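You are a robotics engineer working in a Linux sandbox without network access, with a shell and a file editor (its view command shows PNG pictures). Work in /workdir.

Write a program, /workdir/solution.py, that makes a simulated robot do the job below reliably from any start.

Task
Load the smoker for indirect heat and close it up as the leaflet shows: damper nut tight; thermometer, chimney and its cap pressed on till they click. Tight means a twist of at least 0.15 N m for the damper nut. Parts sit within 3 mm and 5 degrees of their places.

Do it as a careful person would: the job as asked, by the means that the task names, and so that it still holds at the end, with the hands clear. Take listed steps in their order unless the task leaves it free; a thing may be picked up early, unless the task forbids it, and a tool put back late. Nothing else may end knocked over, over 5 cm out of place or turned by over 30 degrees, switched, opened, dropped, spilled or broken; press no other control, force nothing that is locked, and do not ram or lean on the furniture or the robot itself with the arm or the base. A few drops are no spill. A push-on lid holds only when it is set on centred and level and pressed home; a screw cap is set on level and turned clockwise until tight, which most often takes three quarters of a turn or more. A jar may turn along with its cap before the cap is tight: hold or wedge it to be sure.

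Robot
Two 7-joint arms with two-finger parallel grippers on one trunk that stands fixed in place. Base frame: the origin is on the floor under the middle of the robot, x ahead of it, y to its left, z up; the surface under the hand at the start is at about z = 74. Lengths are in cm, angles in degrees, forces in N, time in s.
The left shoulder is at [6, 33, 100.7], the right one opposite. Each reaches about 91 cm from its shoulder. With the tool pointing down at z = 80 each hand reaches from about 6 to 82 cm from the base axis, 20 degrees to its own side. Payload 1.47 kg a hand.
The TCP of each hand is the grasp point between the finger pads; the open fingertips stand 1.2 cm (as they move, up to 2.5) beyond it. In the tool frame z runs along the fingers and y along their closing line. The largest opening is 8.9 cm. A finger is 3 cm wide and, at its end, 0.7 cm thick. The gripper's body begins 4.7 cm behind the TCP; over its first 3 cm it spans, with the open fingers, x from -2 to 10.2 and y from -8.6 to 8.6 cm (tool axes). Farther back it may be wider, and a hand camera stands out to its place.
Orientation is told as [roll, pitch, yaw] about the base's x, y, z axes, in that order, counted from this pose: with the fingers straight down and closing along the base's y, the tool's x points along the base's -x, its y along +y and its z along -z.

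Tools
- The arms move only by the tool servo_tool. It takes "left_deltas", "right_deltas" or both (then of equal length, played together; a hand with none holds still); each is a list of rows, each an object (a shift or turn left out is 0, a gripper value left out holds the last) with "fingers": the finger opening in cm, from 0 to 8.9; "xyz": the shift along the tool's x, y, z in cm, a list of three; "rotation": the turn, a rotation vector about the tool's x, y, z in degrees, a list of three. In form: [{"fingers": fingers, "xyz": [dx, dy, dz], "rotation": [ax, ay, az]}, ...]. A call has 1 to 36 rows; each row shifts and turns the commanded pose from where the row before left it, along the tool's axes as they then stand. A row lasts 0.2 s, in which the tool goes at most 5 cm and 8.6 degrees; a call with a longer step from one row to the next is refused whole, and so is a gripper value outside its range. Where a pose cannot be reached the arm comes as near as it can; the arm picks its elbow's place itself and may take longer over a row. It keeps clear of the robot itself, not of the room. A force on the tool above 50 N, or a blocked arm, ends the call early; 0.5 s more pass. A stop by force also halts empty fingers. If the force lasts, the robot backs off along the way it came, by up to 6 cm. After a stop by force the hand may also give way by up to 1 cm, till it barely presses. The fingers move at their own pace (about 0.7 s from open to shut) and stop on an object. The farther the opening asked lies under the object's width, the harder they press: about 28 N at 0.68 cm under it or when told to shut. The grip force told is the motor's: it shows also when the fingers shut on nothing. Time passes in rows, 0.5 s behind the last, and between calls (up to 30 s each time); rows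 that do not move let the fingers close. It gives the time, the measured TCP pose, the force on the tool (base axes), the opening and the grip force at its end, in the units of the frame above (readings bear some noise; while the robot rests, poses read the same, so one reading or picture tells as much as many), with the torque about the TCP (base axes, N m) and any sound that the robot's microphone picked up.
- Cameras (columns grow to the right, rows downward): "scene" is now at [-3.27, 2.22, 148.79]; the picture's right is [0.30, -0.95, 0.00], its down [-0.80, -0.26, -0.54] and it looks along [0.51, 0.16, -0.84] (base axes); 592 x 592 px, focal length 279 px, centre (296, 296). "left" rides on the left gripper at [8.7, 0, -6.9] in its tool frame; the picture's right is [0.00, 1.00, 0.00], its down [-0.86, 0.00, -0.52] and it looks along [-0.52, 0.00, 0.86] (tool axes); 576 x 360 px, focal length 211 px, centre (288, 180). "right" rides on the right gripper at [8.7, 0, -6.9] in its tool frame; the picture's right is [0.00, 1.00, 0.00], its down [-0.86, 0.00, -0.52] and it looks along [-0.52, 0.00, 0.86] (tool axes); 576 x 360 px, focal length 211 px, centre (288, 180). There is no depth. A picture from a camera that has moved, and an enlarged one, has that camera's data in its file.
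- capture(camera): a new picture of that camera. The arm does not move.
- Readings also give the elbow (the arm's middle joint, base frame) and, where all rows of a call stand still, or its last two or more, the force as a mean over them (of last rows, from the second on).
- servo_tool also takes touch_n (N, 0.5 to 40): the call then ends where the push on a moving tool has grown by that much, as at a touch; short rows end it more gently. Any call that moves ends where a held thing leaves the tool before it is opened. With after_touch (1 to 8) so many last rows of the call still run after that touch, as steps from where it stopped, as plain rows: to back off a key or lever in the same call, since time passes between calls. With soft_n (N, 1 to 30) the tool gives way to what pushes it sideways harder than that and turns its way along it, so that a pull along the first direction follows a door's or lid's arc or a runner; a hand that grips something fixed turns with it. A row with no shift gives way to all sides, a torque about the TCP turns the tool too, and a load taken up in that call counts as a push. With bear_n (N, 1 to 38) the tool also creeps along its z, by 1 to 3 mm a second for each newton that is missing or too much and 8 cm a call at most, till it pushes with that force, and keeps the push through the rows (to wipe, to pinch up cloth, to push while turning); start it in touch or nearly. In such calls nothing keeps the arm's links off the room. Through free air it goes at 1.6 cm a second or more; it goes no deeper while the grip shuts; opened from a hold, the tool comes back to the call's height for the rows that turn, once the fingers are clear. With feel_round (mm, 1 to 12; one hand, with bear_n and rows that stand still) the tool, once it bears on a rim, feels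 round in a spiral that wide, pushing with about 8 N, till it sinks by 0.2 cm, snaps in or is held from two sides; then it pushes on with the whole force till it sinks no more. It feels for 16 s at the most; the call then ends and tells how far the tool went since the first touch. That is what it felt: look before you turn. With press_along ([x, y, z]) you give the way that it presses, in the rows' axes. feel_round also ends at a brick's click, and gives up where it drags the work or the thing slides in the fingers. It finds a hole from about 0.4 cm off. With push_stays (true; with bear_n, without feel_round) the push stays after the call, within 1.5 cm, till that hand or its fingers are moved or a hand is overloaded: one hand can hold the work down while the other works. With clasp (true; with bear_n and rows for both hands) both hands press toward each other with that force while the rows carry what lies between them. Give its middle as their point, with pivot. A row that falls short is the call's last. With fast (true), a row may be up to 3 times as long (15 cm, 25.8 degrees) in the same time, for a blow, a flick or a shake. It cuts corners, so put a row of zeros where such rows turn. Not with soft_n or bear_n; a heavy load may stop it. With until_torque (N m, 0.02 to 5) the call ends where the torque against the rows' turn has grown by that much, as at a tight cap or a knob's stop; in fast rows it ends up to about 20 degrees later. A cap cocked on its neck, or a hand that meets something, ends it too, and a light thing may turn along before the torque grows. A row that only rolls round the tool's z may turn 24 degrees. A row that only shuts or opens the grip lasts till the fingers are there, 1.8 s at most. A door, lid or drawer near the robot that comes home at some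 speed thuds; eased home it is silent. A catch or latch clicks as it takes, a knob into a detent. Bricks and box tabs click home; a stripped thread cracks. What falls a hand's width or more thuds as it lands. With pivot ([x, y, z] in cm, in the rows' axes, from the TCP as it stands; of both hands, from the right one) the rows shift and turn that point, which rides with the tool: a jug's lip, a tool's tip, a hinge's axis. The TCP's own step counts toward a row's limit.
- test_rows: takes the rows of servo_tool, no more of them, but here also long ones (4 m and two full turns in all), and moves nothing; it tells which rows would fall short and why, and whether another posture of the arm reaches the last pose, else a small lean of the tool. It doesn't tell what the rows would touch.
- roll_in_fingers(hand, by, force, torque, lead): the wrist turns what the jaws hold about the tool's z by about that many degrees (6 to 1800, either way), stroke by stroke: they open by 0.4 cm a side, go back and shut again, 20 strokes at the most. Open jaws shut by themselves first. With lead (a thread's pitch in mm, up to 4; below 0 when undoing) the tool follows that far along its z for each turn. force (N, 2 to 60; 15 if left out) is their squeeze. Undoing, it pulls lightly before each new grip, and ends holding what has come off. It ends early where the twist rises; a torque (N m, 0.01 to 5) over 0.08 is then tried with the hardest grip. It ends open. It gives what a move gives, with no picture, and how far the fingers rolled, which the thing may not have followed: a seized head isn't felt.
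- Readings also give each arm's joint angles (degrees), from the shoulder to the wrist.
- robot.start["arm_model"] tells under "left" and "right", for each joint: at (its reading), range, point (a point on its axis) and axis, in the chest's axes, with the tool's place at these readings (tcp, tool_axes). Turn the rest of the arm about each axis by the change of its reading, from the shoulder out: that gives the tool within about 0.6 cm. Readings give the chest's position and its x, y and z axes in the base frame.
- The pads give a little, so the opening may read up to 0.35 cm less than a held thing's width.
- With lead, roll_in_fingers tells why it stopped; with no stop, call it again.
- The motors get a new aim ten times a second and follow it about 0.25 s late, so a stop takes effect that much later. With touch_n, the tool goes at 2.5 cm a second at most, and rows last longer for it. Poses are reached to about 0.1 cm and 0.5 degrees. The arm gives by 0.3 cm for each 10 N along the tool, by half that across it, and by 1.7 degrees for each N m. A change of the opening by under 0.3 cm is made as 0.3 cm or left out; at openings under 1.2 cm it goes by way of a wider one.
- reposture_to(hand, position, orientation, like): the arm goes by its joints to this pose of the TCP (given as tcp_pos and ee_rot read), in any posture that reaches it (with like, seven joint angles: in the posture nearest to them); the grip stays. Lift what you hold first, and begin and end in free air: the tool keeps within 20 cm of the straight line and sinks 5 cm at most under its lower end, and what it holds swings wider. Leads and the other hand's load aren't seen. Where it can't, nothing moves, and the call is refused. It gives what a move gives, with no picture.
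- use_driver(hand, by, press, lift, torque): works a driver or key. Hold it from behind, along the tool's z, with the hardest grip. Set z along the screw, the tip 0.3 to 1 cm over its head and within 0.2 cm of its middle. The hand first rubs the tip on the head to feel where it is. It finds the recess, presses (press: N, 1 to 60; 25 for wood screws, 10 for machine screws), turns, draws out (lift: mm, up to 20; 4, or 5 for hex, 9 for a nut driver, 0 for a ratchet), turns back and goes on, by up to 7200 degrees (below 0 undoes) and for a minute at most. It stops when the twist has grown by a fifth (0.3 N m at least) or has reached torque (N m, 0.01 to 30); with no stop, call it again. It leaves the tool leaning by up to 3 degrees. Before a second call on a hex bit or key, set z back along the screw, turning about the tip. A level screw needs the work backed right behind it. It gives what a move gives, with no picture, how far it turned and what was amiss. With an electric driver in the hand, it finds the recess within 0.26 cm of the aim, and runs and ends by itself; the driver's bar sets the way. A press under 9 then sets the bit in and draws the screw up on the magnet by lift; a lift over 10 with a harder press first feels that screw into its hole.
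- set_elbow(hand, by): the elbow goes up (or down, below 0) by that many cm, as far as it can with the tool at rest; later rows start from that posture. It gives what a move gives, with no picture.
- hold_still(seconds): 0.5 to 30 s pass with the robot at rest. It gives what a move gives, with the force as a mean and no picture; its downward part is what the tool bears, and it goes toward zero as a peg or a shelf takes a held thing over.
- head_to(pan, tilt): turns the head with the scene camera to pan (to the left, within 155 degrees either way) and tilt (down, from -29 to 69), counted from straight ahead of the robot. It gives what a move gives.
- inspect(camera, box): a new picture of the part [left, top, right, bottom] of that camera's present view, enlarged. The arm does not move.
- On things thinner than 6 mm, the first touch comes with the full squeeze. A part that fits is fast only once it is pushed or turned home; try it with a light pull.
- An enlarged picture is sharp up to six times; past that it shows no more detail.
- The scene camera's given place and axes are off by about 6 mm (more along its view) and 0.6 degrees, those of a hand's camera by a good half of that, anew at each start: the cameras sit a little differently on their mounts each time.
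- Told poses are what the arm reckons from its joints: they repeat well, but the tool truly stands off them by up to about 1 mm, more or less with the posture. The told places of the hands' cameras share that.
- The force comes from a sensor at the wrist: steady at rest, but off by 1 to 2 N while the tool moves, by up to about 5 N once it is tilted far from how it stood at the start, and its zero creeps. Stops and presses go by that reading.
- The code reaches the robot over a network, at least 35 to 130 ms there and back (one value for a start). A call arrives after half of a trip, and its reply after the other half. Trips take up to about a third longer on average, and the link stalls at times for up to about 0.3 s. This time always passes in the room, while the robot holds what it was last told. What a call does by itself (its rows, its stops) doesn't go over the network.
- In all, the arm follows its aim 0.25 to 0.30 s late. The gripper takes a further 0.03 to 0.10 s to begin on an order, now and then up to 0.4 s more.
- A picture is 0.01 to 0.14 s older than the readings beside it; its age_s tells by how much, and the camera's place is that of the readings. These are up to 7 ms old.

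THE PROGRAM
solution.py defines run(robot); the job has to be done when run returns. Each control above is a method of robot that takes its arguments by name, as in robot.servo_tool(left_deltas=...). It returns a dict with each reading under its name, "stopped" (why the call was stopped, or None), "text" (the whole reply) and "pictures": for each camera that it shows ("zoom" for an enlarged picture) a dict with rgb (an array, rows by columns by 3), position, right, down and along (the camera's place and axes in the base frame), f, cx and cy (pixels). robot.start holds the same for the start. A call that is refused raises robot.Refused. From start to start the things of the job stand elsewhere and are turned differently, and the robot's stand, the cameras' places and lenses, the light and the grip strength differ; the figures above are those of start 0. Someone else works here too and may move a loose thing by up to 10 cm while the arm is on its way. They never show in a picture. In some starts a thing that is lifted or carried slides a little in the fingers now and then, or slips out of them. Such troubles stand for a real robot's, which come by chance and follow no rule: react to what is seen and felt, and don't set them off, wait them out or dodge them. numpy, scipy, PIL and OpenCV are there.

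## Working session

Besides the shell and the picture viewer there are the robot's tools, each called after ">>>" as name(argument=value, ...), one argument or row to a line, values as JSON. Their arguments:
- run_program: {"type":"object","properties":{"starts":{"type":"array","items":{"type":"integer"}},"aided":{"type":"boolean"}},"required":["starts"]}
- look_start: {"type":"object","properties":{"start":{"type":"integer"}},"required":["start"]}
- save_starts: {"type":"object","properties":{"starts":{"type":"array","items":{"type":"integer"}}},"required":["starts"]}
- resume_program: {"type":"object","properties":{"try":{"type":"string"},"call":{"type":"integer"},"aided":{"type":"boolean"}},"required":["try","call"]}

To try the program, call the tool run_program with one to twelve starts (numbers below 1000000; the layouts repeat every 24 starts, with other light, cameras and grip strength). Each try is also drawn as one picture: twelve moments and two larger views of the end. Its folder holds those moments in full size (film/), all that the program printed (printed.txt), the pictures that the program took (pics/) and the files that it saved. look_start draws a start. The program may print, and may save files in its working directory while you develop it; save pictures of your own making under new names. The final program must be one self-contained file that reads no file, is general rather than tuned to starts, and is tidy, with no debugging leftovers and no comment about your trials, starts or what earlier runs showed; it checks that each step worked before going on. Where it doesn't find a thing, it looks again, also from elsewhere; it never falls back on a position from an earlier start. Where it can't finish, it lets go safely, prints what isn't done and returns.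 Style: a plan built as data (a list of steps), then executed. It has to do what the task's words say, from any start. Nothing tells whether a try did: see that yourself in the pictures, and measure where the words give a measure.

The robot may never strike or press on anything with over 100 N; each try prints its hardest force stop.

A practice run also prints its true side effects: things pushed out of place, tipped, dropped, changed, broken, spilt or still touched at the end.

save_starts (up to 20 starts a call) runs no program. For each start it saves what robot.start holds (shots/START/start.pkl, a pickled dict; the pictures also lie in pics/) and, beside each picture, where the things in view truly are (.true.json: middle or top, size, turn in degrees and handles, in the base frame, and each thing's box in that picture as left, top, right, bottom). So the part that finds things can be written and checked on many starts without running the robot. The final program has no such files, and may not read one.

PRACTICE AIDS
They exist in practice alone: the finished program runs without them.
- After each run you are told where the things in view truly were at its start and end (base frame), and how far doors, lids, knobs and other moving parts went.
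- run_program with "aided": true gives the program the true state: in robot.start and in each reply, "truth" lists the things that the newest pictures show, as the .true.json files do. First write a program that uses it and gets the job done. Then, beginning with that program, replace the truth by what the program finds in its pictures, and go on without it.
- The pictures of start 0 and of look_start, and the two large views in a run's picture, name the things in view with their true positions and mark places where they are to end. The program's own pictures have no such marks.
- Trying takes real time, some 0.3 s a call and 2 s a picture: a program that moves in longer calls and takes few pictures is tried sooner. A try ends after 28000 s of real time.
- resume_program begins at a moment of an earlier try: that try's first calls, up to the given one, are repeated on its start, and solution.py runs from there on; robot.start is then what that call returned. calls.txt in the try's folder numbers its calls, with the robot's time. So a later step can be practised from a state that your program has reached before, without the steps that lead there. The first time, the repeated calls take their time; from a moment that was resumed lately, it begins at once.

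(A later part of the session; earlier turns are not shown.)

```bash
cd /workdir; cat dev/lg.sh; grep -v '^c[0-9]' runs/016_start24/log.txt | grep -v '^fit' | cut -c1-200 | head -150
```

```text
sed 's/stopped in row \([0-9]*\).*tool got/STOP\1/' $(ls -d /workdir/runs/* | tail -1)/log.txt | cut -c1-${1:-260}
   c1 4s l 16  p[40.68,25.86,102.6] r[-0.1,31.3,94.7] F[0.8,-0.4,-1.3] T[-0.08,0.11,-0.02] w8.88 g0.1 J[38,-35,-37,138,12,65,-85] e127  ["left joints allow a turn about the tool's z of: [150.0,-280.0]
   c4 8s l 14  p[40.52,53.96,102.69] r[0.3,31.1,95.4] F[0.1,-0.3,-1.1] T[-0.06,0.03,0.01] w8.88 g0.0 J[51,-24,-84,109,4,87,-115] e128  ["left joints allow a turn about the tool's z of: [120.0,-350.0]"
   c7 12s r 16  p[40.65,-31.9,102.63] r[0.2,31.1,-95.0] F[0.5,1.2,0.5] T[-0.2,0.06,0.02] w8.88 g0.1 J[7,-26,-21,134,23,75,-104] e129  ["right joints allow a turn about the tool's z of: [290.0,-150.0]"
   c10 15s r 13  p[40.6,-5.76,102.72] r[-0.2,31.3,-95.0] F[0.1,1.1,0.3] T[-0.16,0.01,0.0] w8.88 g0.0 J[22,-20,5,134,36,54,-77] e130  ["right joints allow a turn about the tool's z of: [260.0,-100.0]"]
  fit v1,2,3,4,5,6,7,8 bench sup 0.11 at[47.   14.21 96.  ] yaw -0.4 tilt 0.0 d[-0.3   0.01  0.  ] r[ 0.   0.  -0.4]
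   c14 18s l 10  p[26.07,52.06,109.98] r[-0.3,0.0,99.9] F[0.0,-0.2,-0.4] T[0.03,0.0,0.01] w8.88 g0.1 J[9,-49,-30,127,-23,97,-95] e123  ["left joints allow a turn about the tool's z of: [150.0,-360.0]"
   c16 22s r 16  p[56.15,0.23,102.57] r[0.2,31.3,-179.8] F[-0.2,0.1,0.1] T[-0.01,-0.03,-0.02] w8.88 g0.0 J[15,8,25,108,-33,45,59] e129  ["right joints allow a turn about the tool's z of: [110.0,-240.0
   c20 26s r 13  p[56.07,-23.82,102.55] r[0.2,31.3,-179.8] F[-0.3,-0.3,0.3] T[0.04,-0.02,0.01] w8.88 g0.0 J[5,-13,7,134,-9,30,18] e130  ["right joints allow a turn about the tool's z of: [210.0,-230.0
   c24 31s r 20  p[25.99,-51.93,110.09] r[-0.2,0.4,-100.0] F[0.4,0.2,-0.1] T[-0.03,0.06,0.0] w8.88 g0.0 J[11,-50,-31,127,-23,98,-94] e123  ["right joints allow a turn about the tool's z of: [360.0,-15
   c26 35s l 16  p[56.1,50.16,102.53] r[-0.1,30.9,180.0] F[0.1,-1.1,-1.2] T[0.13,-0.1,0.09] w8.88 g0.0 J[10,-10,-31,128,11,32,-29] e130  ["left joints allow a turn about the tool's z of: [190.0,-210.0
   c30 39s l 14  p[56.1,24.21,102.74] r[0.3,31.2,-179.7] F[0.4,-0.8,-1.3] T[0.09,-0.06,0.05] w8.88 g0.1 J[10,-14,1,133,-11,30,19] e130  ["left joints allow a turn about the tool's z of: [230.0,-210.0]
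  search 2 least 0.55 5.2s: lid [52.12 44.88 79.2 ] yaw -94 tilt 0 sup 0.67; firebox [50.5  10.69 81.4 ] yaw -90 tilt 0 sup 0.56
  search 7 least 0.55 8.1s: brisket [29.02 -7.68 76.  ] yaw 11 tilt 0 sup 0.74; drip pan [ 33.03 -25.25  76.1 ] yaw -1 tilt 0 sup 0.71; hickory stick [36.69  8.77 75.2 ] yaw 4 tilt 0 sup 0.69; cooking
  search 1 least 0.43 1.6s: 
  search 1 least 0.33 1.7s: 
  search 1 least 0.55 0.7s: heat baffle [36.21 -7.21 77.2 ] yaw 4 tilt 0 sup 0.71
  search 12 least 0.55 5.5s: briquette [36.65 28.15 75.4 ] yaw 0 tilt 0 sup 0.90; briquette [29.07 33.86 75.4 ] yaw 14 tilt 0 sup 0.90; briquette [36.27 35.76 75.4 ] yaw 14 tilt 0 sup 0.90; briquette 
  search 5 least 0.43 4.2s: thermometer [ 67.38 -22.67  75.55] yaw 0 tilt 0 sup 0.56; chimney pipe [75.61 43.92 75.95] yaw 145 tilt 90 sup 0.54; grease cup [64.58 14.12 76.25] yaw -0 tilt 0 sup 0.51; 
== step 0 charcoal basket call 32 t 39.0 real 66
  choose 0.2s charcoal basket [30.38 60.28 77.  ] yaw 96 tilt 0 sup 0.61 left cost 0.02 open 2.1 drop 0.00 tilts 0/0 tip[0.  0.  3.5]
   c36 74s l 22  p[30.49,60.4,86.93] r[-0.2,0.1,-174.2] F[0.3,-0.2,-0.3] T[0.02,0.04,0.01] w2.04 g0.0 J[-6,-15,-42,146,-14,46,-32] e130  ["left joints allow a turn about the tool's z of: [180.0,-210.0
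  fit v17 charcoal basket sup 0.77 at[30.09 60.33 77.  ] yaw 95.7 tilt 0.0 d[-0.29  0.06 -0.  ] r[-0.  -0.  -0.1] | truth d[-0.01 -0.07 -0.  ] yaw -84.0 tilt 0
   c38 75s l 2  p[30.14,60.26,86.91] r[0.3,0.2,-174.2] F[0.3,-0.1,-0.4] T[0.02,0.05,0.01] w2.04 g0.0 J[-7,-16,-42,147,-14,46,-32] e130  ["left joints allow a turn about the tool's z of: [180.0,-220.0]
   c39 76s l 2  p[30.13,60.34,86.93] r[-0.2,0.1,-174.7] F[0.8,0.1,-0.2] T[0.0,0.12,0.01] w2.04 g0.0 J[-7,-16,-42,147,-15,46,-32] e130  ["left joints allow a turn about the tool's z of: [180.0,-210.0]"
   c40 79s l 12 {'touch_n': 4} p[30.08,60.39,82.5] r[-0.2,0.1,-174.2] F[0.4,-0.2,-0.6] T[0.02,0.06,0.01] w2.04 g0.1 J[-5,-8,-45,150,-9,36,-36] e130  ["left joints allow a turn about the tool's z of: [
  fit v18 charcoal basket sup 0.79 at[30.09 60.35 77.  ] yaw 95.7 tilt 0.0 d[-0.    0.01 -0.  ] r[-0. -0.  0.] | truth d[-0.01 -0.05 -0.  ] yaw -84.0 tilt 0
   c42 80s l 2  p[30.07,60.4,82.5] r[0.4,-0.3,-174.2] F[0.0,0.2,-0.3] T[-0.03,0.01,0.02] w2.04 g0.1 J[-4,-7,-45,149,-8,37,-37] e130  ["left joints allow a turn about the tool's z of: [180.0,-210.0]"]
   c43 81s l 2  p[30.11,60.29,82.52] r[-0.2,0.1,-174.2] F[-0.1,0.6,-0.2] T[-0.1,-0.01,0.01] w2.04 g0.1 J[-5,-8,-45,150,-9,36,-36] e130  ["left joints allow a turn about the tool's z of: [180.0,-210.0]
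   c44 83s l 7 {'touch_n': 4} p[30.13,60.32,79.98] r[-0.2,0.1,-174.2] F[0.3,0.0,0.3] T[0.0,0.03,0.01] w2.04 g0.1 J[-3,-2,-46,150,-3,31,-41] e130  ["left joints allow a turn about the tool's z of: [130
   c45 84s l 2  p[30.12,60.35,79.97] r[0.1,-0.1,-174.5] F[0.3,-0.1,-0.2] T[0.02,0.05,0.01] w2.04 g0.1 J[-3,-2,-46,150,-2,31,-42] e130  ["left joints allow a turn about the tool's z of: [130.0,-210.0]"
   c46 85s l 2  p[30.11,60.36,79.98] r[0.1,-0.1,-174.4] F[0.3,-0.1,-0.2] T[0.01,0.04,0.01] w2.04 g0.0 J[-3,-2,-46,150,-2,31,-42] e130  ["left joints allow a turn about the tool's z of: [130.0,-210.0]"
   c47 87s l 2  p[30.11,60.36,79.97] r[0.1,-0.1,-174.4] F[0.3,0.0,-0.4] T[0.02,0.05,-0.01] w0.28 g25.2 J[-3,-2,-46,150,-2,31,-42] e130  ["left joints allow a turn about the tool's z of: [130.0,-210.0]
   c48 88s l 3  p[30.03,60.36,81.01] r[0.1,-0.1,-174.4] F[0.7,0.0,-2.5] T[0.0,0.11,0.0] w0.28 g25.5 J[-4,-4,-46,150,-5,33,-39] e130  ["left joints allow a turn about the tool's z of: [180.0,-210.0]"]
   c49 89s l 3  p[30.05,60.46,84.01] r[0.1,-0.1,-174.4] F[0.4,0.0,-2.1] T[0.0,0.06,0.0] w0.28 g25.6 J[-6,-10,-44,148,-11,40,-35] e130  ["left joints allow a turn about the tool's z of: [180.0,-210.0]"
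  fit v19 charcoal basket sup 0.76 at[30.03 60.44 80.97] yaw 95.6 tilt 0.3 d[-0.02  0.02 -0.05] r[-0.4 -0.2 -0.1] | truth d[ 0.03 -0.06 -0.03] yaw -84.0 tilt 0
   c52 95s l 23  p[50.73,20.1,93.33] r[-0.1,-0.3,-179.7] F[0.3,0.0,-2.0] T[0.0,0.05,0.01] w0.28 g25.2 J[20,2,-4,121,0,58,16] e130  ["left joints allow a turn about the tool's z of: [190.0,-150.0]"]
  fit v20 charcoal basket sup 0.79 at[50.71 20.08 90.32] yaw 90.3 tilt 0.0 d[ 0.01 -0.01  0.02] r[0.4 0.1 0. ] | truth d[ 0.01 -0.02 -0.08] yaw -90.0 tilt 0
  fit v20 firebox sup 0.73 at[50.54 10.72 81.4 ] yaw -90.0 tilt 0.0 d[ 0.04  0.1  -0.  ] r[ 0. -0. -0.] | truth d[0.04 0.12 0.05] yaw -90.0 tilt 0
   c54 96s l 2  p[50.5,20.29,93.18] r[-0.1,-0.3,179.8] F[0.3,0.1,-1.6] T[-0.01,0.03,0.01] w0.28 g25.1 J[20,1,-4,122,0,58,16] e130  ["left joints allow a turn about the tool's z of: [190.0,-160.0]"]
   c55 97s l 2  p[50.63,20.25,93.19] r[0.3,-0.2,179.8] F[0.3,-0.3,-1.9] T[0.04,0.05,0.01] w0.28 g25.0 J[20,1,-4,122,0,57,15] e130  ["left joints allow a turn about the tool's z of: [190.0,-160.0]"]
   c56 101s l 17 {'touch_n': 4} p[50.59,20.22,85.07] r[0.2,0.2,-179.7] F[0.1,-0.1,-2.1] T[0.02,0.0,0.01] w0.28 g24.9 J[19,8,-4,128,1,44,16] e129  ["left joints allow a turn about the tool's z of: [190
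  fit v21 charcoal basket sup 0.76 at[50.65 20.21 82.05] yaw 90.3 tilt 0.0 d[0.03 0.   0.01] r[ 0.   0.1 -0. ] | truth d[ 0.05  0.01 -0.05] yaw -90.0 tilt 0
  fit v21 firebox sup 0.68 at[50.52 10.61 81.4 ] yaw -90.0 tilt 0.0 d[-0.02 -0.11 -0.  ] r[-0. -0.  0.] | truth d[0.02 0.01 0.05] yaw -90.0 tilt 0
   c58 103s l 2  p[50.45,20.15,84.88] r[-0.1,-0.2,179.8] F[0.3,0.1,-2.7] T[-0.03,0.04,0.02] w0.28 g25.5 J[20,8,-3,128,1,44,15] e129  ["left joints allow a turn about the tool's z of: [190.0,-160.0]"]
   c59 104s l 2  p[50.57,20.16,85.04] r[0.0,-0.1,179.8] F[0.3,-0.3,-1.9] T[0.04,0.05,0.01] w0.28 g25.6 J[20,8,-3,128,1,44,15] e129  ["left joints allow a turn about the tool's z of: [190.0,-160.0]"]
   c60 105s l 5 {'touch_n': 3} p[50.54,20.13,83.6] r[0.5,0.0,-179.7] F[-0.1,-0.1,-2.2] T[0.01,0.0,0.01] w0.28 g25.3 J[19,10,-3,129,2,42,15] e129  ["left joints allow a turn about the tool's z of: [190
   c61 108s l 12 {'touch_n': 2.5} p[50.56,20.14,82.88] r[0.0,-0.1,179.8] F[0.0,0.1,-2.0] T[-0.01,0.0,0.01] w0.28 g25.1 J[19,11,-3,129,1,41,15] e128 row 12 (left hand): TOUCH ["left joints allow a turn
   c62 110s l 2  p[50.58,20.13,82.9] r[0.0,-0.1,179.8] F[-0.2,-0.1,0.0] T[0.01,-0.02,0.01] w1.4 g0.0 J[19,11,-3,128,1,41,15] e128  ["left joints allow a turn about the tool's z of: [200.0,-160.0]"]
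   c63 111s l 4  p[50.52,20.14,84.86] r[0.0,-0.1,179.8] F[0.0,0.3,-0.1] T[-0.05,0.0,0.01] w1.4 g0.0 J[19,8,-3,128,1,44,15] e129  ["left joints allow a turn about the tool's z of: [190.0,-160.0]"]
   c64 112s l 4  p[50.52,20.14,90.88] r[0.0,-0.1,179.8] F[0.0,0.0,-0.3] T[-0.01,0.0,0.01] w1.4 g0.0 J[19,3,-3,124,0,54,16] e130  ["left joints allow a turn about the tool's z of: [190.0,-160.0]"]
  fit v22 charcoal basket sup 0.79 at[50.79 20.12 80.  ] yaw 89.9 tilt 0.0 d[ 0.27 -0.03 -0.  ] r[ 0.   0.  -0.2] | truth d[0.19 0.02 0.1 ] yaw -90.0 tilt 0
charcoal basket: 2.7 mm and 0.2 degrees off its place
== step 1 briquette call 65 t 112.5 real 112
   c67 118s l 21  p[25.93,51.95,109.94] r[0.0,-0.2,100.0] F[0.1,-0.2,0.0] T[0.03,0.02,0.02] w1.4 g0.0 J[15,-52,-32,127,-26,99,-91] e122  ["left joints allow a turn about the tool's z of: [150.0,-360.0
  choose 0.2s briquette [36.49 18.45 75.4 ] yaw 66 tilt 0 sup 0.87 right cost 4.52 open 6.1 drop 0.23 tilts 30/30 tip[0.   0.3  1.92]
   c71 126s r 34  p[35.15,19.05,85.06] r[-0.1,30.0,155.7] F[-0.3,-0.5,0.3] T[0.09,-0.03,0.05] w6.08 g0.1 J[-60,-59,112,94,26,58,77] e114  ["right joints allow a turn about the tool's z of: [110.0,-280
  fit v23 briquette sup 0.81 at[36.57 18.44 75.4 ] yaw 66.4 tilt 0.0 d[ 0.09 -0.01  0.  ] r[-0.  -0.   0.3] | truth d[-0.03  0.04  0.  ] yaw -114.0 tilt 0
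   c73 127s r 2  p[35.17,19.05,85.06] r[-0.2,30.0,156.5] F[-0.2,-0.2,0.0] T[0.02,-0.02,0.02] w6.08 g0.0 J[-60,-59,113,94,26,57,76] e114  ["right joints allow a turn about the tool's z of: [110.0,-280.
   c74 128s r 2  p[35.24,19.1,85.06] r[-0.2,30.0,156.5] F[-0.4,-0.7,0.2] T[0.11,-0.04,0.05] w6.08 g0.0 J[-60,-59,113,94,26,57,76] e114  ["right joints allow a turn about the tool's z of: [110.0,-280.0
   c75 132s r 12 {'touch_n': 4} p[35.23,18.9,80.44] r[0.3,30.0,156.6] F[-0.1,-0.4,0.0] T[0.05,-0.03,0.03] w6.08 g0.0 J[-62,-62,116,95,29,54,77] e112  ["right joints allow a turn about the tool's z of:
  fit v24 briquette sup 0.89 at[36.56 18.39 75.4 ] yaw 66.6 tilt 0.0 d[-0.01 -0.05  0.  ] r[-0.   0.   0.1] | truth d[-0.04 -0.01  0.  ] yaw -114.0 tilt 0
   c77 133s r 2  p[35.2,19.02,80.44] r[0.3,30.0,156.6] F[0.0,-0.5,0.0] T[0.08,0.0,0.03] w6.08 g0.0 J[-62,-62,116,95,29,54,77] e112  ["right joints allow a turn about the tool's z of: [110.0,-290.0]"]
   c78 134s r 2  p[35.19,19.02,80.45] r[0.2,30.0,156.6] F[-0.1,-0.3,0.2] T[0.05,0.0,0.02] w6.08 g0.1 J[-62,-62,116,95,29,54,77] e112  ["right joints allow a turn about the tool's z of: [110.0,-290.0]"
   c79 136s r 7 {'touch_n': 4} p[35.17,18.92,78.01] r[-0.1,30.0,156.7] F[-0.2,-0.2,0.6] T[0.05,0.01,0.02] w6.08 g0.1 J[-63,-64,118,96,29,50,78] e111  ["right joints allow a turn about the tool's z of:
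   c80 137s r 2  p[35.25,18.93,78.02] r[-0.1,30.0,156.7] F[0.0,-0.3,0.1] T[0.05,0.01,0.01] w6.08 g0.1 J[-63,-64,118,96,29,50,78] e111  ["right joints allow a turn about the tool's z of: [110.0,-290.0]
   c81 138s r 2  p[35.11,19.01,77.91] r[-0.1,30.0,156.7] F[0.0,-0.2,0.4] T[0.05,0.03,0.02] w6.08 g0.1 J[-63,-64,119,95,30,50,78] e111  ["right joints allow a turn about the tool's z of: [110.0,-290.0]
   c82 139s r 2  p[35.2,19.04,77.9] r[-0.1,30.0,156.5] F[-0.1,-0.5,0.0] T[0.06,-0.01,0.03] w4.24 g10.5 J[-63,-64,119,95,30,51,78] e111  ["right joints allow a turn about the tool's z of: [110.0,-290.0
   c83 140s r 3  p[35.19,19.06,78.96] r[-0.1,30.0,156.5] F[-0.3,-0.4,-0.2] T[0.07,-0.03,0.03] w4.24 g10.4 J[-62,-63,118,95,29,52,78] e112  ["right joints allow a turn about the tool's z of: [110.0,-29
   c84 142s r 3  p[35.17,18.99,81.92] r[-0.1,30.0,156.5] F[0.0,-0.4,-0.2] T[0.06,0.02,0.02] w4.24 g10.9 J[-61,-61,115,95,28,54,77] e113  ["right joints allow a turn about the tool's z of: [110.0,-290.
  fit v25 briquette sup 0.96 at[36.7  18.34 79.58] yaw 66.8 tilt 4.0 d[ 0.13 -0.05  0.15] r[-1.4 -3.7  0.3] | truth d[0.   0.04 0.18] yaw -113.0 tilt 0
   c87 147s r 22  p[50.76,21.27,90.17] r[0.2,26.2,-90.4] F[0.6,0.8,0.2] T[-0.14,0.07,0.05] w4.24 g10.4 J[-115,-40,154,82,46,50,-69] e120  ["right joints allow a turn about the tool's z of: [250.0,-110
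  fit v26 briquette sup 0.84 at[50.78 22.73 87.7 ] yaw 179.8 tilt 0.0 d[-0.   -0.01 -0.  ] r[0.3 0.  0.1] | truth d[-0.02  0.13  0.1 ] yaw 0.0 tilt 4
  fit v26 firebox sup 0.90 at[50.51 10.67 81.4 ] yaw -89.9 tilt 0.0 d[-0.01  0.06 -0.  ] r[-0. -0.  0.] | truth d[0.01 0.07 0.05] yaw -90.0 tilt 0
  fit v26 charcoal basket sup 0.80 at[50.59 20.16 80.  ] yaw 89.8 tilt 0.0 d[-0.18 -0.03 -0.  ] r[-0.   0.  -0.1] | truth d[-0.01  0.06  0.1 ] yaw -90.0 tilt 0
   c89 148s r 2  p[50.62,21.31,90.13] r[-0.1,25.5,-90.6] F[0.1,1.3,-0.3] T[-0.17,0.0,0.0] w4.24 g10.8 J[-115,-40,154,81,45,51,-68] e120  ["right joints allow a turn about the tool's z of: [250.0,-110.
   c90 149s r 2  p[50.61,21.3,90.12] r[0.4,25.6,-90.4] F[0.2,1.0,-0.2] T[-0.14,0.02,0.01] w4.24 g10.6 J[-114,-40,154,82,45,50,-69] e120  ["right joints allow a turn about the tool's z of: [250.0,-110.
   c91 153s r 14 {'touch_n': 4} p[50.58,21.26,83.34] r[0.2,26.0,-90.5] F[0.2,1.2,0.1] T[-0.18,0.02,0.01] w4.24 g10.4 J[-112,-46,151,84,55,46,-76] e118  ["right joints allow a turn about the tool's z o
  fit v27 briquette sup 0.95 at[50.57 22.71 80.87] yaw 179.7 tilt 0.3 d[ 0.   -0.01 -0.01] r[ 0.4  0.1 -0.1] | truth d[-0.03  0.11  0.17] yaw 0.0 tilt 4
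  fit v27 firebox sup 0.92 at[50.34 10.68 81.4 ] yaw -89.9 tilt 0.0 d[-0.17  0.01  0.  ] r[-0.  0. -0.] | truth d[-0.16  0.08  0.05] yaw -90.0 tilt 0
  fit v27 charcoal basket sup 0.74 at[50.59 20.15 80.  ] yaw 89.7 tilt 0.0 d[ 0.17 -0.01 -0.  ] r[-0.  -0.  -0.1] | truth d[-0.01  0.05  0.1 ] yaw -90.0 tilt 0
   c93 154s r 2  p[50.54,21.41,83.49] r[-0.2,25.4,-90.6] F[0.2,0.8,0.2] T[-0.13,0.02,0.01] w4.24 g10.1 J[-112,-46,151,83,54,47,-75] e118  ["right joints allow a turn about the tool's z of: [250.0,-110
   c94 155s r 2  p[50.55,21.3,83.36] r[0.4,25.5,-90.4] F[0.4,1.0,0.0] T[-0.15,0.04,0.02] w4.24 g10.5 J[-112,-46,151,83,55,46,-76] e118  ["right joints allow a turn about the tool's z of: [250.0,-110.0
   c95 157s r 5 {'touch_n': 3} p[50.69,21.32,81.99] r[0.6,25.1,-90.3] F[0.6,1.2,0.1] T[-0.18,0.08,0.05] w4.24 g10.5 J[-112,-48,151,83,55,45,-76] e117  ["right joints allow a turn about the tool's z of
   c96 159s r 8 {'touch_n': 2.5} p[50.58,21.37,81.42] r[0.4,25.6,-90.4] F[0.2,0.9,0.3] T[-0.13,0.02,0.01] w4.24 g10.5 J[-112,-48,152,83,56,44,-77] e117  ["right joints allow a turn about the tool's z 
   c97 160s r 2  p[50.58,21.38,81.42] r[0.4,25.6,-90.4] F[0.3,1.2,0.2] T[-0.17,0.04,0.02] w4.76 g0.0 J[-112,-48,152,83,56,44,-77] e117  ["right joints allow a turn about the tool's z of: [250.0,-100.0
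   c98 162s r 4  p[50.53,21.36,83.44] r[0.4,25.6,-90.4] F[0.2,0.8,0.4] T[-0.12,0.03,0.02] w4.76 g0.0 J[-111,-46,150,83,55,46,-76] e118  ["right joints allow a turn about the tool's z of: [250.0,-110.0
   c99 163s r 4  p[50.59,21.31,89.36] r[0.4,25.5,-90.3] F[0.0,0.9,0.5] T[-0.15,0.02,0.02] w4.76 g0.0 J[-111,-42,148,82,50,51,-71] e120  ["right joints allow a turn about the tool's z of: [250.0,-110.0
  fit v28 briquette sup 0.80 at[50.56 22.73 78.7 ] yaw 179.7 tilt 0.0 d[-0.04 -0.05  0.  ] r[ 0.  0. -0.] | truth d[-0.04  0.03 -0.  ] yaw 0.0 tilt 0
briquette: 0.6 mm and 0.0 degrees off its place
== step 2 briquette call 100 t 163.1 real 149
  choose 0.2s briquette [26.37 27.43 75.4 ] yaw 84 tilt 0 sup 0.83 right cost 1.18 open 6.1 drop 0.00 tilts 0/0 tip[0.  0.  1.4]
   c104 168s r 15  p[26.35,27.44,84.91] r[-0.1,-0.2,-95.4] F[0.3,0.2,0.1] T[-0.01,0.04,0.0] w6.08 g0.0 J[-82,-46,141,79,30,65,-29] e118  ["right joints allow a turn about the tool's z of: [220.0,-160.
  fit v29 briquette sup 0.80 at[26.5 27.4 75.4] yaw 83.3 tilt 0.0 d[ 0.13 -0.04  0.  ] r[ 0.   0.  -1.1] | truth d[ 0. -0.  0.] yaw 84.0 tilt 0
   c106 169s r 2  p[26.47,27.42,84.9] r[-0.2,-0.2,-96.7] F[0.0,0.2,0.2] T[-0.01,0.0,0.0] w6.08 g0.1 J[-82,-46,141,79,30,65,-28] e118  ["right joints allow a turn about the tool's z of: [210.0,-160.0]"
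   c107 170s r 2  p[26.52,27.38,84.88] r[0.3,0.0,-96.7] F[0.4,0.1,0.6] T[0.01,0.07,0.0] w6.08 g0.0 J[-82,-46,141,80,30,65,-28] e118  ["right joints allow a turn about the tool's z of: [210.0,-160.0]"]
   c108 173s r 12 {'touch_n': 4} p[26.52,27.38,80.29] r[0.0,0.4,-96.7] F[0.2,0.2,0.2] T[-0.02,0.04,0.0] w6.08 g0.1 J[-82,-50,142,82,33,60,-30] e116  ["right joints allow a turn about the tool's z of: 
  fit v30 briquette sup 0.80 at[26.48 27.33 75.4 ] yaw 83.6 tilt 0.0 d[-0.02 -0.07  0.  ] r[-0.   0.   0.3] | truth d[-0.02 -0.07  0.  ] yaw 84.0 tilt 0
   c110 174s r 2  p[26.48,27.4,80.32] r[-0.2,-0.3,-96.7] F[0.1,-0.1,0.6] T[0.02,0.01,0.0] w6.08 g0.0 J[-82,-50,142,81,33,61,-30] e116  ["right joints allow a turn about the tool's z of: [220.0,-160.0]
   c111 175s r 2  p[26.48,27.25,80.3] r[0.3,-0.1,-96.2] F[0.0,0.0,0.1] T[0.0,-0.01,0.0] w6.08 g0.1 J[-82,-50,142,82,33,60,-30] e116  ["right joints allow a turn about the tool's z of: [220.0,-160.0]"]
   c112 177s r 7 {'touch_n': 4} p[26.5,27.29,77.8] r[0.0,0.3,-96.2] F[0.2,0.2,0.3] T[-0.02,0.03,0.0] w6.08 g0.1 J[-83,-51,144,82,33,57,-31] e116  ["right joints allow a turn about the tool's z of: [22
   c113 178s r 2  p[26.47,27.41,77.78] r[-0.2,-0.3,-96.7] F[0.4,0.0,0.5] T[0.01,0.04,0.01] w6.08 g0.0 J[-84,-52,144,81,33,58,-30] e115  ["right joints allow a turn about the tool's z of: [220.0,-160.0
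   c114 179s r 2  p[26.49,27.29,77.74] r[0.1,0.4,-96.2] F[0.4,0.1,0.2] T[-0.01,0.06,0.01] w6.08 g0.1 J[-83,-51,144,83,33,56,-31] e116  ["right joints allow a turn about the tool's z of: [220.0,-160.0]
   c115 181s r 2  p[26.5,27.29,77.74] r[0.1,0.4,-96.2] F[0.2,0.0,0.3] T[0.02,0.04,0.01] w4.24 g11.3 J[-83,-51,144,83,33,56,-31] e116  ["right joints allow a turn about the tool's z of: [220.0,-160.0]"
   c116 182s r 3  p[26.47,27.29,78.82] r[0.1,0.4,-96.2] F[0.2,0.0,0.0] T[0.01,0.02,0.0] w4.24 g11.8 J[-83,-50,144,82,33,58,-30] e116  ["right joints allow a turn about the tool's z of: [220.0,-160.0]"
   c117 183s r 3  p[26.44,27.32,81.81] r[0.1,0.4,-96.2] F[0.3,-0.1,0.2] T[0.02,0.05,0.0] w4.24 g11.2 J[-82,-48,142,82,32,61,-30] e117  ["right joints allow a turn about the tool's z of: [220.0,-160.0]
  fit v31 briquette sup 0.86 at[26.47 27.4  79.48] yaw 83.6 tilt 1.4 d[0.03 0.05 0.02] r[-1.4  0.3  0. ] | truth d[-0.03 -0.    0.08] yaw 83.0 tilt 0
   c120 187s r 16  p[50.6,17.35,88.01] r[0.3,1.7,-90.2] F[0.2,-0.1,0.2] T[0.03,0.02,0.0] w4.24 g11.3 J[-109,-51,141,66,32,72,-56] e116  ["right joints allow a turn about the tool's z of: [240.0,-130.0
  fit v32 briquette sup 0.88 at[50.59 17.59 85.75] yaw 89.6 tilt 0.0 d[-0.02  0.04  0.05] r[ 0.6  0.  -0. ] | truth d[-0.01  0.09  0.05] yaw 90.0 tilt 1
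  fit v32 firebox sup 0.85 at[50.48 10.72 81.4 ] yaw -89.9 tilt 0.0 d[ 0.14  0.04 -0.  ] r[-0.   0.   0.1] | truth d[-0.02  0.12  0.05] yaw -90.0 tilt 0
  fit v32 charcoal basket sup 0.79 at[50.58 20.26 80.  ] yaw 89.9 tilt 0.0 d[-0.14  0.06 -0.  ] r[ 0.  -0.   0.1] | truth d[-0.02  0.16  0.1 ] yaw -90.0 tilt 0
   c122 189s r 2  p[50.58,17.46,88.09] r[0.0,1.0,-90.2] F[0.5,0.3,0.4] T[-0.04,0.07,0.0] w4.24 g10.9 J[-110,-52,141,64,32,74,-56] e116  ["right joints allow a turn about the tool's z of: [240.0,-130.0
   c123 190s r 2  p[50.5,17.46,88.14] r[0.5,1.2,-89.7] F[0.1,0.3,0.3] T[-0.04,0.01,0.0] w4.24 g11.2 J[-109,-51,141,65,32,73,-56] e116  ["right joints allow a turn about the tool's z of: [240.0,-130.0]
   c124 192s r 11 {'touch_n': 4} p[50.51,17.49,82.88] r[0.3,1.6,-89.7] F[0.0,0.3,0.0] T[-0.04,-0.01,0.0] w4.24 g11.4 J[-109,-54,142,68,34,67,-58] e114  ["right joints allow a turn about the tool's z o
  fit v33 briquette sup 0.66 at[50.51 17.71 80.66] yaw 90.0 tilt 0.0 d[-0.01  0.04  0.03] r[-0.4 -0.2 -0.1] | truth d[0.01 0.11 0.16] yaw 90.0 tilt 1
  fit v33 firebox sup 0.32 at[50.49 10.7  81.4 ] yaw -89.9 tilt 0.0 d[ 0.   -0.03 -0.  ] r[-0.   0.  -0.1] | truth d[-0.01  0.1   0.05] yaw -90.0 tilt 0
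  fit v33 charcoal basket sup 0.74 at[50.6  20.23 80.  ] yaw 89.8 tilt 0.0 d[ 0.01  0.   -0.  ] r[0. 0. 0.] | truth d[0.   0.13 0.1 ] yaw -90.0 tilt 0
   c126 194s r 2  p[50.57,17.39,83.02] r[0.3,1.6,-90.3] F[-0.4,-0.1,0.3] T[0.03,-0.05,0.01] w4.24 g11.1 J[-109,-54,141,69,34,67,-58] e114  ["right joints allow a turn about the tool's z of: [240.0,-13
   c127 195s r 2  p[50.66,17.37,82.88] r[-0.2,1.4,-89.7] F[0.4,0.0,0.2] T[0.02,0.05,0.0] w4.24 g11.1 J[-109,-55,142,68,34,68,-58] e114  ["right joints allow a turn about the tool's z of: [240.0,-130.0
   c128 196s r 5 {'touch_n': 3} p[50.6,17.4,81.56] r[0.3,1.6,-89.8] F[0.1,0.1,0.2] T[-0.01,0.02,0.01] w4.24 g11.2 J[-110,-55,144,69,33,65,-58] e114  ["right joints allow a turn about the tool's z of: 
   c129 199s r 12 {'touch_n': 2.5} p[50.62,17.39,81.07] r[0.3,1.5,-89.8] F[0.2,0.0,0.8] T[0.01,0.01,0.01] w4.24 g11.5 J[-110,-55,144,69,34,64,-58] e114 row 10 (right hand): TOUCH ["right joints allow 
   c130 200s r 2  p[50.62,17.37,81.08] r[0.2,2.0,-89.8] F[0.0,-0.2,0.2] T[0.05,0.0,0.01] w4.76 g0.0 J[-110,-55,144,70,34,64,-58] e114  ["right joints allow a turn about the tool's z of: [240.0,-130.0]
   c131 202s r 4  p[50.62,17.36,83.1] r[0.2,2.0,-89.8] F[0.3,-0.1,0.1] T[0.02,0.05,0.01] w4.76 g0.1 J[-109,-54,143,69,34,66,-58] e115  ["right joints allow a turn about the tool's z of: [240.0,-130.0]
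   c132 203s r 4  p[50.65,17.4,89.13] r[0.2,2.0,-89.8] F[0.1,-0.2,0.1] T[0.04,0.01,-0.01] w4.76 g0.0 J[-110,-50,140,64,32,73,-57] e116  ["right joints allow a turn about the tool's z of: [240.0,-130.0
  fit v34 briquette sup 0.73 at[50.63 17.58 78.7 ] yaw 89.8 tilt 0.0 d[ 0.03 -0.03  0.  ] r[ 0.   0.  -0.1] | truth d[ 0.03  0.08 -0.  ] yaw 90.0 tilt 0
briquette: 0.5 mm and 0.1 degrees off its place
== step 3 briquette call 133 t 203.1 real 183
  choose 0.1s briquette [36.65 28.15 75.4 ] yaw 0 tilt 0 sup 0.90 None
   c135 211s r 34  p[25.67,-51.79,110.2] r[-0.1,0.0,-100.0] F[0.2,-0.1,0.3] T[0.02,0.01,0.01] w4.76 g0.1 J[-130,74,143,123,-41,120,-65] e113  ["right joints allow a turn about the tool's z of: [270.0,
  choose 0.6s briquette [36.65 28.15 75.4 ] yaw 0 tilt 0 sup 0.90 left cost 2.00 open 5.5 drop 0.00 tilts 13/13 tip[ 0.05 -0.04  1.11]
   c139 217s l 19  p[36.23,28.5,84.42] r[8.1,10.1,-179.7] F[-0.2,0.3,-0.9] T[-0.07,-0.04,0.02] w5.48 g0.1 J[12,-28,-8,169,8,28,-2] e129  ["left joints allow a turn about the tool's z of: [220.0,-220.0
  fit v35 briquette sup 0.87 at[36.81 28.08 75.4 ] yaw -0.1 tilt 0.0 d[ 0.16 -0.07  0.  ] r[-0.   0.  -0.2] | truth d[ 0.01 -0.02  0.  ] yaw -90.0 tilt 0
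   c141 218s l 2  p[36.44,28.32,84.42] r[8.1,10.1,179.8] F[0.2,0.1,-0.9] T[-0.05,-0.01,0.02] w5.48 g0.0 J[12,-27,-8,168,8,28,-2] e129  ["left joints allow a turn about the tool's z of: [220.0,-220.0]"
   c142 219s l 2  p[36.55,28.35,84.42] r[7.6,10.0,179.7] F[0.3,0.2,-0.6] T[-0.06,0.02,0.01] w5.48 g0.0 J[12,-27,-7,168,7,28,-2] e129  ["left joints allow a turn about the tool's z of: [220.0,-220.0]"]
   c143 222s l 12 {'touch_n': 4} p[36.41,28.39,80.01] r[8.1,10.0,179.8] F[0.3,-0.1,-0.6] T[-0.01,0.03,0.03] w5.48 g0.0 J[18,-17,-12,170,14,16,-7] e130  ["left joints allow a turn about the tool's z of
  fit v36 briquette sup 0.85 at[36.75 28.09 75.4 ] yaw -0.1 tilt 0.0 d[-0.06  0.02  0.  ] r[-0. -0.  0.] | truth d[-0.05 -0.01  0.  ] yaw -90.0 tilt 0
   c145 224s l 7 {'touch_n': 4} p[36.35,28.37,77.46] r[8.1,10.0,179.8] F[0.5,0.2,-0.7] T[-0.05,0.05,0.01] w5.48 g0.1 J[28,-9,-18,170,25,8,-16] e130  ["left joints allow a turn about the tool's z of: [
   c146 225s l 2  p[36.34,28.37,77.46] r[8.1,10.0,179.8] F[0.4,0.0,-0.7] T[-0.02,0.03,0.01] w5.48 g0.0 J[28,-9,-18,170,25,8,-16] e130  ["left joints allow a turn about the tool's z of: [230.0,-200.0]"
   c147 226s l 2  p[36.46,28.4,77.39] r[7.9,9.9,-180.0] F[0.3,-0.4,-0.6] T[0.05,0.02,0.03] w5.48 g0.1 J[27,-9,-18,170,24,8,-15] e130  ["left joints allow a turn about the tool's z of: [230.0,-200.0]"]
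   c148 227s l 2  p[36.47,28.42,77.39] r[7.9,9.9,-180.0] F[0.2,-0.2,-0.3] T[0.03,0.01,0.03] w4.32 g13.4 J[27,-9,-18,170,24,8,-15] e130  ["left joints allow a turn about the tool's z of: [230.0,-200.0]
   c149 229s l 3  p[36.43,28.38,78.4] r[7.9,9.9,-180.0] F[0.1,-0.6,-0.8] T[0.07,0.0,0.04] w4.32 g12.6 J[22,-12,-15,170,18,11,-11] e130  ["left joints allow a turn about the tool's z of: [230.0,-200.0]
   c150 230s l 3  p[36.49,28.44,81.38] r[7.9,9.9,-179.9] F[0.2,-0.3,-1.2] T[0.03,-0.01,0.02] w4.32 g12.8 J[15,-20,-10,170,11,20,-4] e130  ["left joints allow a turn about the tool's z of: [220.0,-210.
  fit v37 briquette sup 0.89 at[36.86 28.12 79.47] yaw -0.5 tilt 2.5 d[ 0.06 -0.02  0.11] r[ 0.1 -2.5 -0.5] | truth d[ 0.06 -0.08  0.07] yaw -91.0 tilt 0
   c153 234s l 15  p[32.91,47.52,82.29] r[7.8,7.4,-179.8] F[0.1,-0.4,-0.8] T[0.06,0.0,0.03] w4.32 g12.4 J[-3,-20,-33,163,-1,33,-35] e130  ["left joints allow a turn about the tool's z of: [180.0,-230.
  fit v38 briquette sup 0.91 at[33.22 47.25 80.42] yaw -0.4 tilt 1.7 d[0.04 0.01 0.05] r[-0.1 -1.8  0. ] | truth d[ 0.02 -0.05  0.12] yaw -91.0 tilt 2
   c155 235s l 2  p[33.02,47.55,82.38] r[8.3,5.7,-179.7] F[0.8,-0.3,-1.2] T[0.02,0.1,0.01] w4.32 g12.6 J[-3,-19,-33,161,0,35,-34] e130  ["left joints allow a turn about the tool's z of: [190.0,-230.0]
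   c156 236s l 2  p[32.97,47.66,82.27] r[7.8,5.6,-179.8] F[0.5,0.0,-1.0] T[-0.02,0.06,0.0] w4.32 g12.7 J[-3,-19,-33,161,-1,35,-34] e130  ["left joints allow a turn about the tool's z of: [190.0,-230.0
   c157 238s l 7 {'touch_n': 4} p[33.01,47.6,79.21] r[7.8,5.6,-179.8] F[0.3,-0.2,-0.9] T[0.0,0.04,0.02] w4.32 g12.2 J[1,-12,-36,162,5,27,-39] e130  ["left joints allow a turn about the tool's z of: [1
   c158 240s l 5 {'touch_n': 3} p[32.97,47.54,77.89] r[7.8,5.6,-179.8] F[0.7,-0.2,-0.5] T[0.02,0.11,0.01] w4.32 g12.6 J[4,-9,-38,162,10,24,-43] e130  ["left joints allow a turn about the tool's z of: 
   c159 242s l 12 {'touch_n': 2.5} p[32.98,47.58,77.49] r[7.8,5.6,-179.8] F[0.6,0.3,-0.2] T[-0.03,0.06,0.02] w4.32 g13.1 J[5,-8,-38,162,12,23,-45] e130 row 7 (left hand): TOUCH ["left joints allow a t
   c160 243s l 2  p[32.96,47.55,77.48] r[8.3,5.8,-179.7] F[0.2,0.4,-0.3] T[-0.07,0.02,0.02] w4.84 g0.1 J[5,-7,-39,162,14,24,-46] e130  ["left joints allow a turn about the tool's z of: [180.0,-220.0]"
```

```bash
cd /workdir; grep -v '^   c[0-9]' runs/016_start24/log.txt | grep -v '^  fit' | sed -n '18,200p' | cut -c1-170
```

```text
  choose 0.1s briquette [36.65 28.15 75.4 ] yaw 0 tilt 0 sup 0.90 None
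  choose 0.6s briquette [36.65 28.15 75.4 ] yaw 0 tilt 0 sup 0.90 left cost 2.00 open 5.5 drop 0.00 tilts 13/13 tip[ 0.05 -0.04  1.11]
briquette: the briquette has been set down for a better grip
  choose 0.1s briquette [33.22 47.3  75.63] yaw -0 tilt 0 sup 0.91 left cost 7.14 open 6.1 drop 0.88 tilts 16/16 tip[-0.   -0.17  1.98]
briquette: the fingers did not close on the briquette as they should
  choose 0.1s briquette [33.25 47.22 75.63] yaw -1 tilt 0 sup 0.74 left cost 7.16 open 6.1 drop 0.88 tilts 16/16 tip[-0.   -0.17  1.98]
briquette: the fingers did not close on the briquette as they should
  choose 0.1s briquette [33.28 47.22 75.63] yaw -1 tilt 0 sup 0.73 left cost 7.16 open 6.1 drop 0.88 tilts 16/16 tip[-0.   -0.17  1.98]
briquette: the fingers did not close on the briquette as they should
  choose 0.1s briquette [33.29 47.26 75.63] yaw -2 tilt 0 sup 0.69 left cost 7.16 open 6.1 drop 0.88 tilts 16/16 tip[-0.   -0.17  1.98]
briquette: the fingers did not close on the briquette as they should
== step 4 briquette call 228 t 315.3 real 264
  choose 0.2s briquette [33.31 47.28 75.63] yaw -2 tilt 0 sup 0.72 left cost 1.21 open 6.1 drop 0.00 tilts 0/0 tip[0. 0. 2.]
briquette: the fingers did not close on the briquette as they should
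  choose 0.2s briquette [33.29 47.37 75.63] yaw -2 tilt 0 sup 0.73 left cost 1.20 open 6.1 drop 0.00 tilts 0/0 tip[0. 0. 2.]
briquette: the fingers did not close on the briquette as they should
  choose 0.2s briquette [33.3  47.33 75.63] yaw -1 tilt 0 sup 0.75 left cost 1.20 open 6.1 drop 0.00 tilts 0/0 tip[0. 0. 2.]
briquette: the fingers did not close on the briquette as they should
  choose 0.2s briquette [33.33 47.34 75.63] yaw -1 tilt 0 sup 0.72 left cost 1.20 open 6.1 drop 0.00 tilts 0/0 tip[0. 0. 2.]
briquette: the fingers did not close on the briquette as they should
  choose 0.2s briquette [33.3  47.33 75.63] yaw -1 tilt 0 sup 0.75 left cost 1.20 open 6.1 drop 0.00 tilts 0/0 tip[0. 0. 2.]
briquette: the fingers did not close on the briquette as they should
== step 5 briquette call 311 t 402.0 real 331
  choose 0.2s briquette [33.3  47.32 75.63] yaw -1 tilt 0 sup 0.73 left cost 8.54 open 6.1 drop 1.21 tilts 19/19 tip[ 0.17 -0.1   1.97]
briquette: the fingers did not close on the briquette as they should
  choose 0.2s briquette [33.24 47.46 75.63] yaw -2 tilt 0 sup 0.79 left cost 8.54 open 6.1 drop 1.21 tilts 19/19 tip[ 0.17 -0.1   1.97]
briquette: the fingers did not close on the briquette as they should
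  choose 0.1s briquette [33.2  47.44 75.63] yaw -2 tilt 0 sup 0.82 left cost 8.54 open 6.1 drop 1.21 tilts 19/19 tip[ 0.17 -0.1   1.97]
briquette: the fingers did not close on the briquette as they should
  choose 0.1s briquette [33.17 47.49 75.63] yaw -3 tilt 0 sup 0.79 left cost 8.54 open 6.1 drop 1.21 tilts 19/19 tip[ 0.17 -0.1   1.97]
briquette: the fingers did not close on the briquette as they should
  choose 0.2s briquette [33.15 47.51 75.63] yaw -3 tilt 0 sup 0.81 left cost 8.54 open 6.1 drop 1.21 tilts 19/19 tip[ 0.17 -0.1   1.97]
briquette: the fingers did not close on the briquette as they should
== step 6 briquette call 396 t 493.0 real 392
  choose 0.2s briquette [33.16 47.46 75.63] yaw -3 tilt 0 sup 0.82 left cost 2.49 open 6.1 drop 0.27 tilts 10/10 tip[-0.1   0.    1.99]
briquette: the fingers did not close on the briquette as they should
  choose 0.2s briquette [33.16 47.35 75.63] yaw -3 tilt 0 sup 0.80 left cost 2.50 open 6.1 drop 0.27 tilts 10/10 tip[-0.1   0.    1.99]
briquette: the fingers did not close on the briquette as they should
  choose 0.2s briquette [33.16 47.35 75.63] yaw -3 tilt 0 sup 0.78 left cost 2.50 open 6.1 drop 0.27 tilts 10/10 tip[-0.1   0.    1.99]
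briquette: the fingers did not close on the briquette as they should
  choose 0.2s briquette [33.19 47.38 75.63] yaw -2 tilt 0 sup 0.80 left cost 2.49 open 6.1 drop 0.27 tilts 10/10 tip[-0.1   0.    1.99]
briquette: the fingers did not close on the briquette as they should
  choose 0.2s briquette [33.2  47.39 75.63] yaw -3 tilt 0 sup 0.82 left cost 2.49 open 6.1 drop 0.27 tilts 10/10 tip[-0.1   0.    1.99]
briquette: the fingers did not close on the briquette as they should
== step 7 hickory stick call 480 t 582.7 real 445
  choose 0.2s hickory stick [29.8   8.06 75.2 ] yaw 1 tilt 0 sup 0.72 None
  choose 0.6s hickory stick [29.8   8.06 75.2 ] yaw 1 tilt 0 sup 0.72 left cost 0.07 open 4.2 drop 0.00 tilts 0/0 tip[0.  0.  0.4]
hickory stick: the hickory stick has been set down for a better grip
  choose 0.1s hickory stick [36.82  8.68 75.2 ] yaw 4 tilt 0 sup 0.74 None
  choose 0.3s hickory stick [36.82  8.68 75.2 ] yaw 4 tilt 0 sup 0.74 None
hickory stick: no way to grip the hickory stick
  choose 0.1s hickory stick [36.82  8.68 75.2 ] yaw 4 tilt 0 sup 0.74 None
  choose 0.3s hickory stick [36.82  8.68 75.2 ] yaw 4 tilt 0 sup 0.74 None
hickory stick: no way to grip the hickory stick
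  choose 0.1s hickory stick [36.82  8.68 75.2 ] yaw 4 tilt 0 sup 0.74 None
  choose 0.3s hickory stick [36.82  8.68 75.2 ] yaw 4 tilt 0 sup 0.74 None
hickory stick: no way to grip the hickory stick
  choose 0.1s hickory stick [36.82  8.68 75.2 ] yaw 4 tilt 0 sup 0.74 None
  choose 0.3s hickory stick [36.82  8.68 75.2 ] yaw 4 tilt 0 sup 0.74 None
hickory stick: no way to grip the hickory stick
== step 8 hickory stick call 509 t 619.0 real 472
  choose 0.1s hickory stick [36.82  8.68 75.2 ] yaw 4 tilt 0 sup 0.74 None
  choose 0.3s hickory stick [36.82  8.68 75.2 ] yaw 4 tilt 0 sup 0.74 None
hickory stick: no way to grip the hickory stick
  choose 0.1s hickory stick [36.82  8.68 75.2 ] yaw 4 tilt 0 sup 0.74 None
  choose 0.3s hickory stick [36.82  8.68 75.2 ] yaw 4 tilt 0 sup 0.74 None
hickory stick: no way to grip the hickory stick
  choose 0.1s hickory stick [36.82  8.68 75.2 ] yaw 4 tilt 0 sup 0.74 None
  choose 0.3s hickory stick [36.82  8.68 75.2 ] yaw 4 tilt 0 sup 0.74 None
hickory stick: no way to grip the hickory stick
  choose 0.1s hickory stick [36.82  8.68 75.2 ] yaw 4 tilt 0 sup 0.74 None
  choose 0.3s hickory stick [36.82  8.68 75.2 ] yaw 4 tilt 0 sup 0.74 None
hickory stick: no way to grip the hickory stick
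  choose 0.1s hickory stick [36.82  8.68 75.2 ] yaw 4 tilt 0 sup 0.74 None
  choose 0.3s hickory stick [36.82  8.68 75.2 ] yaw 4 tilt 0 sup 0.74 None
hickory stick: no way to grip the hickory stick
== step 9 drip pan call 509 t 619.0 real 475
  choose 0.1s drip pan [ 33.04 -25.28  76.1 ] yaw -1 tilt 0 sup 0.72 None
drip pan: no way to grip the drip pan
  choose 0.1s drip pan [ 33.04 -25.28  76.1 ] yaw -1 tilt 0 sup 0.72 None
drip pan: no way to grip the drip pan
  choose 0.1s drip pan [ 33.04 -25.28  76.1 ] yaw -1 tilt 0 sup 0.72 None
drip pan: no way to grip the drip pan
  choose 0.1s drip pan [ 33.04 -25.28  76.1 ] yaw -1 tilt 0 sup 0.72 None
drip pan: no way to grip the drip pan
  choose 0.1s drip pan [ 33.04 -25.28  76.1 ] yaw -1 tilt 0 sup 0.72 None
drip pan: no way to grip the drip pan
== step 10 heat baffle call 509 t 619.0 real 475
  choose 0.2s heat baffle [36.21 -7.21 77.2 ] yaw 4 tilt 0 sup 0.71 left cost 0.29 open 2.1 drop 0.00 tilts 0/0 tip[0.  0.  4.2]
heat baffle: the heat baffle does not go down
  choose 0.2s heat baffle [50.71 13.56 84.09] yaw 94 tilt 9 sup 0.88 left cost 0.07 open 2.1 drop 0.00 tilts 9/0 tip[0.  0.  4.2]
heat baffle: the heat baffle does not go down
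  choose 0.2s heat baffle [50.48 13.36 83.94] yaw 87 tilt 5 sup 0.92 left cost 0.02 open 2.1 drop 0.00 tilts 5/0 tip[0.  0.  4.2]
heat baffle: 0.8 mm and 0.0 degrees off its place
== step 11 grease cup call 619 t 831.2 real 678
  freely v[94, 95, 96] 2.6s grease cup [64.68 14.18 76.25] yaw -1 tilt 0 sup 0.75 
  choose 0.1s grease cup [64.68 14.18 76.25] yaw -1 tilt 0 sup 0.75 None
  choose 0.1s grease cup [64.68 14.18 76.25] yaw -1 tilt 0 sup 0.75 None
grease cup: no way to grip the grease cup
  freely v[97, 98] 1.7s grease cup [64.94 14.61 75.64] yaw 56 tilt 4 sup 0.75 
  choose 0.1s grease cup [64.94 14.61 75.64] yaw 56 tilt 4 sup 0.75 None
  choose 0.1s grease cup [64.94 14.61 75.64] yaw 56 tilt 4 sup 0.75 None
grease cup: no way to grip the grease cup
  freely v[99, 100, 101] 2.4s grease cup [64.71 14.2  76.19] yaw 59 tilt 1 sup 0.76 
  choose 0.1s grease cup [64.71 14.2  76.19] yaw 59 tilt 1 sup 0.76 None
  choose 0.1s grease cup [64.71 14.2  76.19] yaw 59 tilt 1 sup 0.76 None
grease cup: no way to grip the grease cup
  freely v[102, 103, 104] 2.6s grease cup [64.7  14.18 76.25] yaw 65 tilt 0 sup 0.70 
  choose 0.1s grease cup [64.7  14.18 76.25] yaw 65 tilt 0 sup 0.70 None
  choose 0.1s grease cup [64.7  14.18 76.25] yaw 65 tilt 0 sup 0.70 None
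grease cup: no way to grip the grease cup
  freely v[105, 106, 107] 2.5s grease cup [64.71 14.17 76.19] yaw 64 tilt 1 sup 0.73 
  choose 0.1s grease cup [64.71 14.17 76.19] yaw 64 tilt 1 sup 0.73 None
  choose 0.1s grease cup [64.71 14.17 76.19] yaw 64 tilt 1 sup 0.73 None
grease cup: no way to grip the grease cup
== step 12 cooking grate call 664 t 897.9 real 736
  choose 0.2s cooking grate [ 49.33 -21.66  75.9 ] yaw 91 tilt 0 sup 0.67 right cost 0.22 open 2.3 drop 0.00 tilts 0/0 tip[0.   0.   2.17]
cooking grate: the cooking grate left the fingers
  search 2 least 0.55 3.3s: cooking grate [ 49.5  -21.74  75.9 ] yaw 90 tilt 0 sup 0.62; fittings board [ 63.65 -22.42  75.5 ] yaw -94 tilt 0 sup 0.69
  choose 0.1s cooking grate [ 49.5  -21.74  75.9 ] yaw 90 tilt 0 sup 0.62 right cost 0.22 open 2.3 drop 0.00 tilts 0/0 tip[0.   0.   2.17]
cooking grate: 1.4 mm and 0.4 degrees off its place
== step 13 brisket call 725 t 988.1 real 806
  choose 0.2s brisket [29.06 -7.86 76.  ] yaw 12 tilt 0 sup 0.72 right cost 0.34 open 7.5 drop 0.00 tilts 0/0 tip[0.  0.  0.6]
brisket: 1.1 mm and 0.6 degrees off its place
== step 14 lid call 758 t 1029.4 real 838
  choose 0.2s lid [52.27 44.78 79.2 ] yaw -93 tilt 0 sup 0.75 left cost 0.01 open 3.6 drop 0.00 tilts 0/0 tip[0.  0.  8.1]
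lid: 4.1 mm and 0.1 degrees off its place
== step 15 vent damper call 794 t 1100.3 real 909
  freely v[] 0.0s vent damper [75.85 -7.54 74.4 ] yaw 25 tilt 0 sup 0.00  | truth d[ 0.05 -0.04 -0.  ] yaw -65.0 tilt 0
  search 1 least 0.55 0.5s: vent damper [75.86 -7.53 74.4 ] yaw 25 tilt 0 sup 0.69
vent damper: the vent damper is not where it was
  freely v[] 0.0s vent damper [75.86 -7.53 74.4 ] yaw 25 tilt 0 sup 0.00  | truth d[ 0.06 -0.03 -0.  ] yaw -65.0 tilt 0
  search 1 least 0.55 0.5s: vent damper [75.86 -7.53 74.4 ] yaw 25 tilt 0 sup 0.70
vent damper: the vent damper is not where it was
  freely v[] 0.0s vent damper [75.86 -7.53 74.4 ] yaw 25 tilt 0 sup 0.00  | truth d[ 0.06 -0.03 -0.  ] yaw -65.0 tilt 0
  search 1 least 0.55 0.5s: vent damper [75.88 -7.53 74.4 ] yaw 25 tilt 0 sup 0.70
vent damper: the vent damper is not where it was
  freely v[] 0.0s vent damper [75.88 -7.53 74.4 ] yaw 25 tilt 0 sup 0.00  | truth d[ 0.08 -0.03 -0.  ] yaw -65.0 tilt 0
  search 1 least 0.55 0.5s: vent damper [75.88 -7.52 74.4 ] yaw 25 tilt 0 sup 0.70
vent damper: the vent damper is not where it was
  freely v[] 0.0s vent damper [75.88 -7.52 74.4 ] yaw 25 tilt 0 sup 0.00  | truth d[ 0.08 -0.02  0.  ] yaw -65.0 tilt 0
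  search 1 least 0.55 0.5s: vent damper [75.87 -7.54 74.4 ] yaw 25 tilt 0 sup 0.70
vent damper: the vent damper is not where it was
END calls 846 t 1191.9 real 973
```

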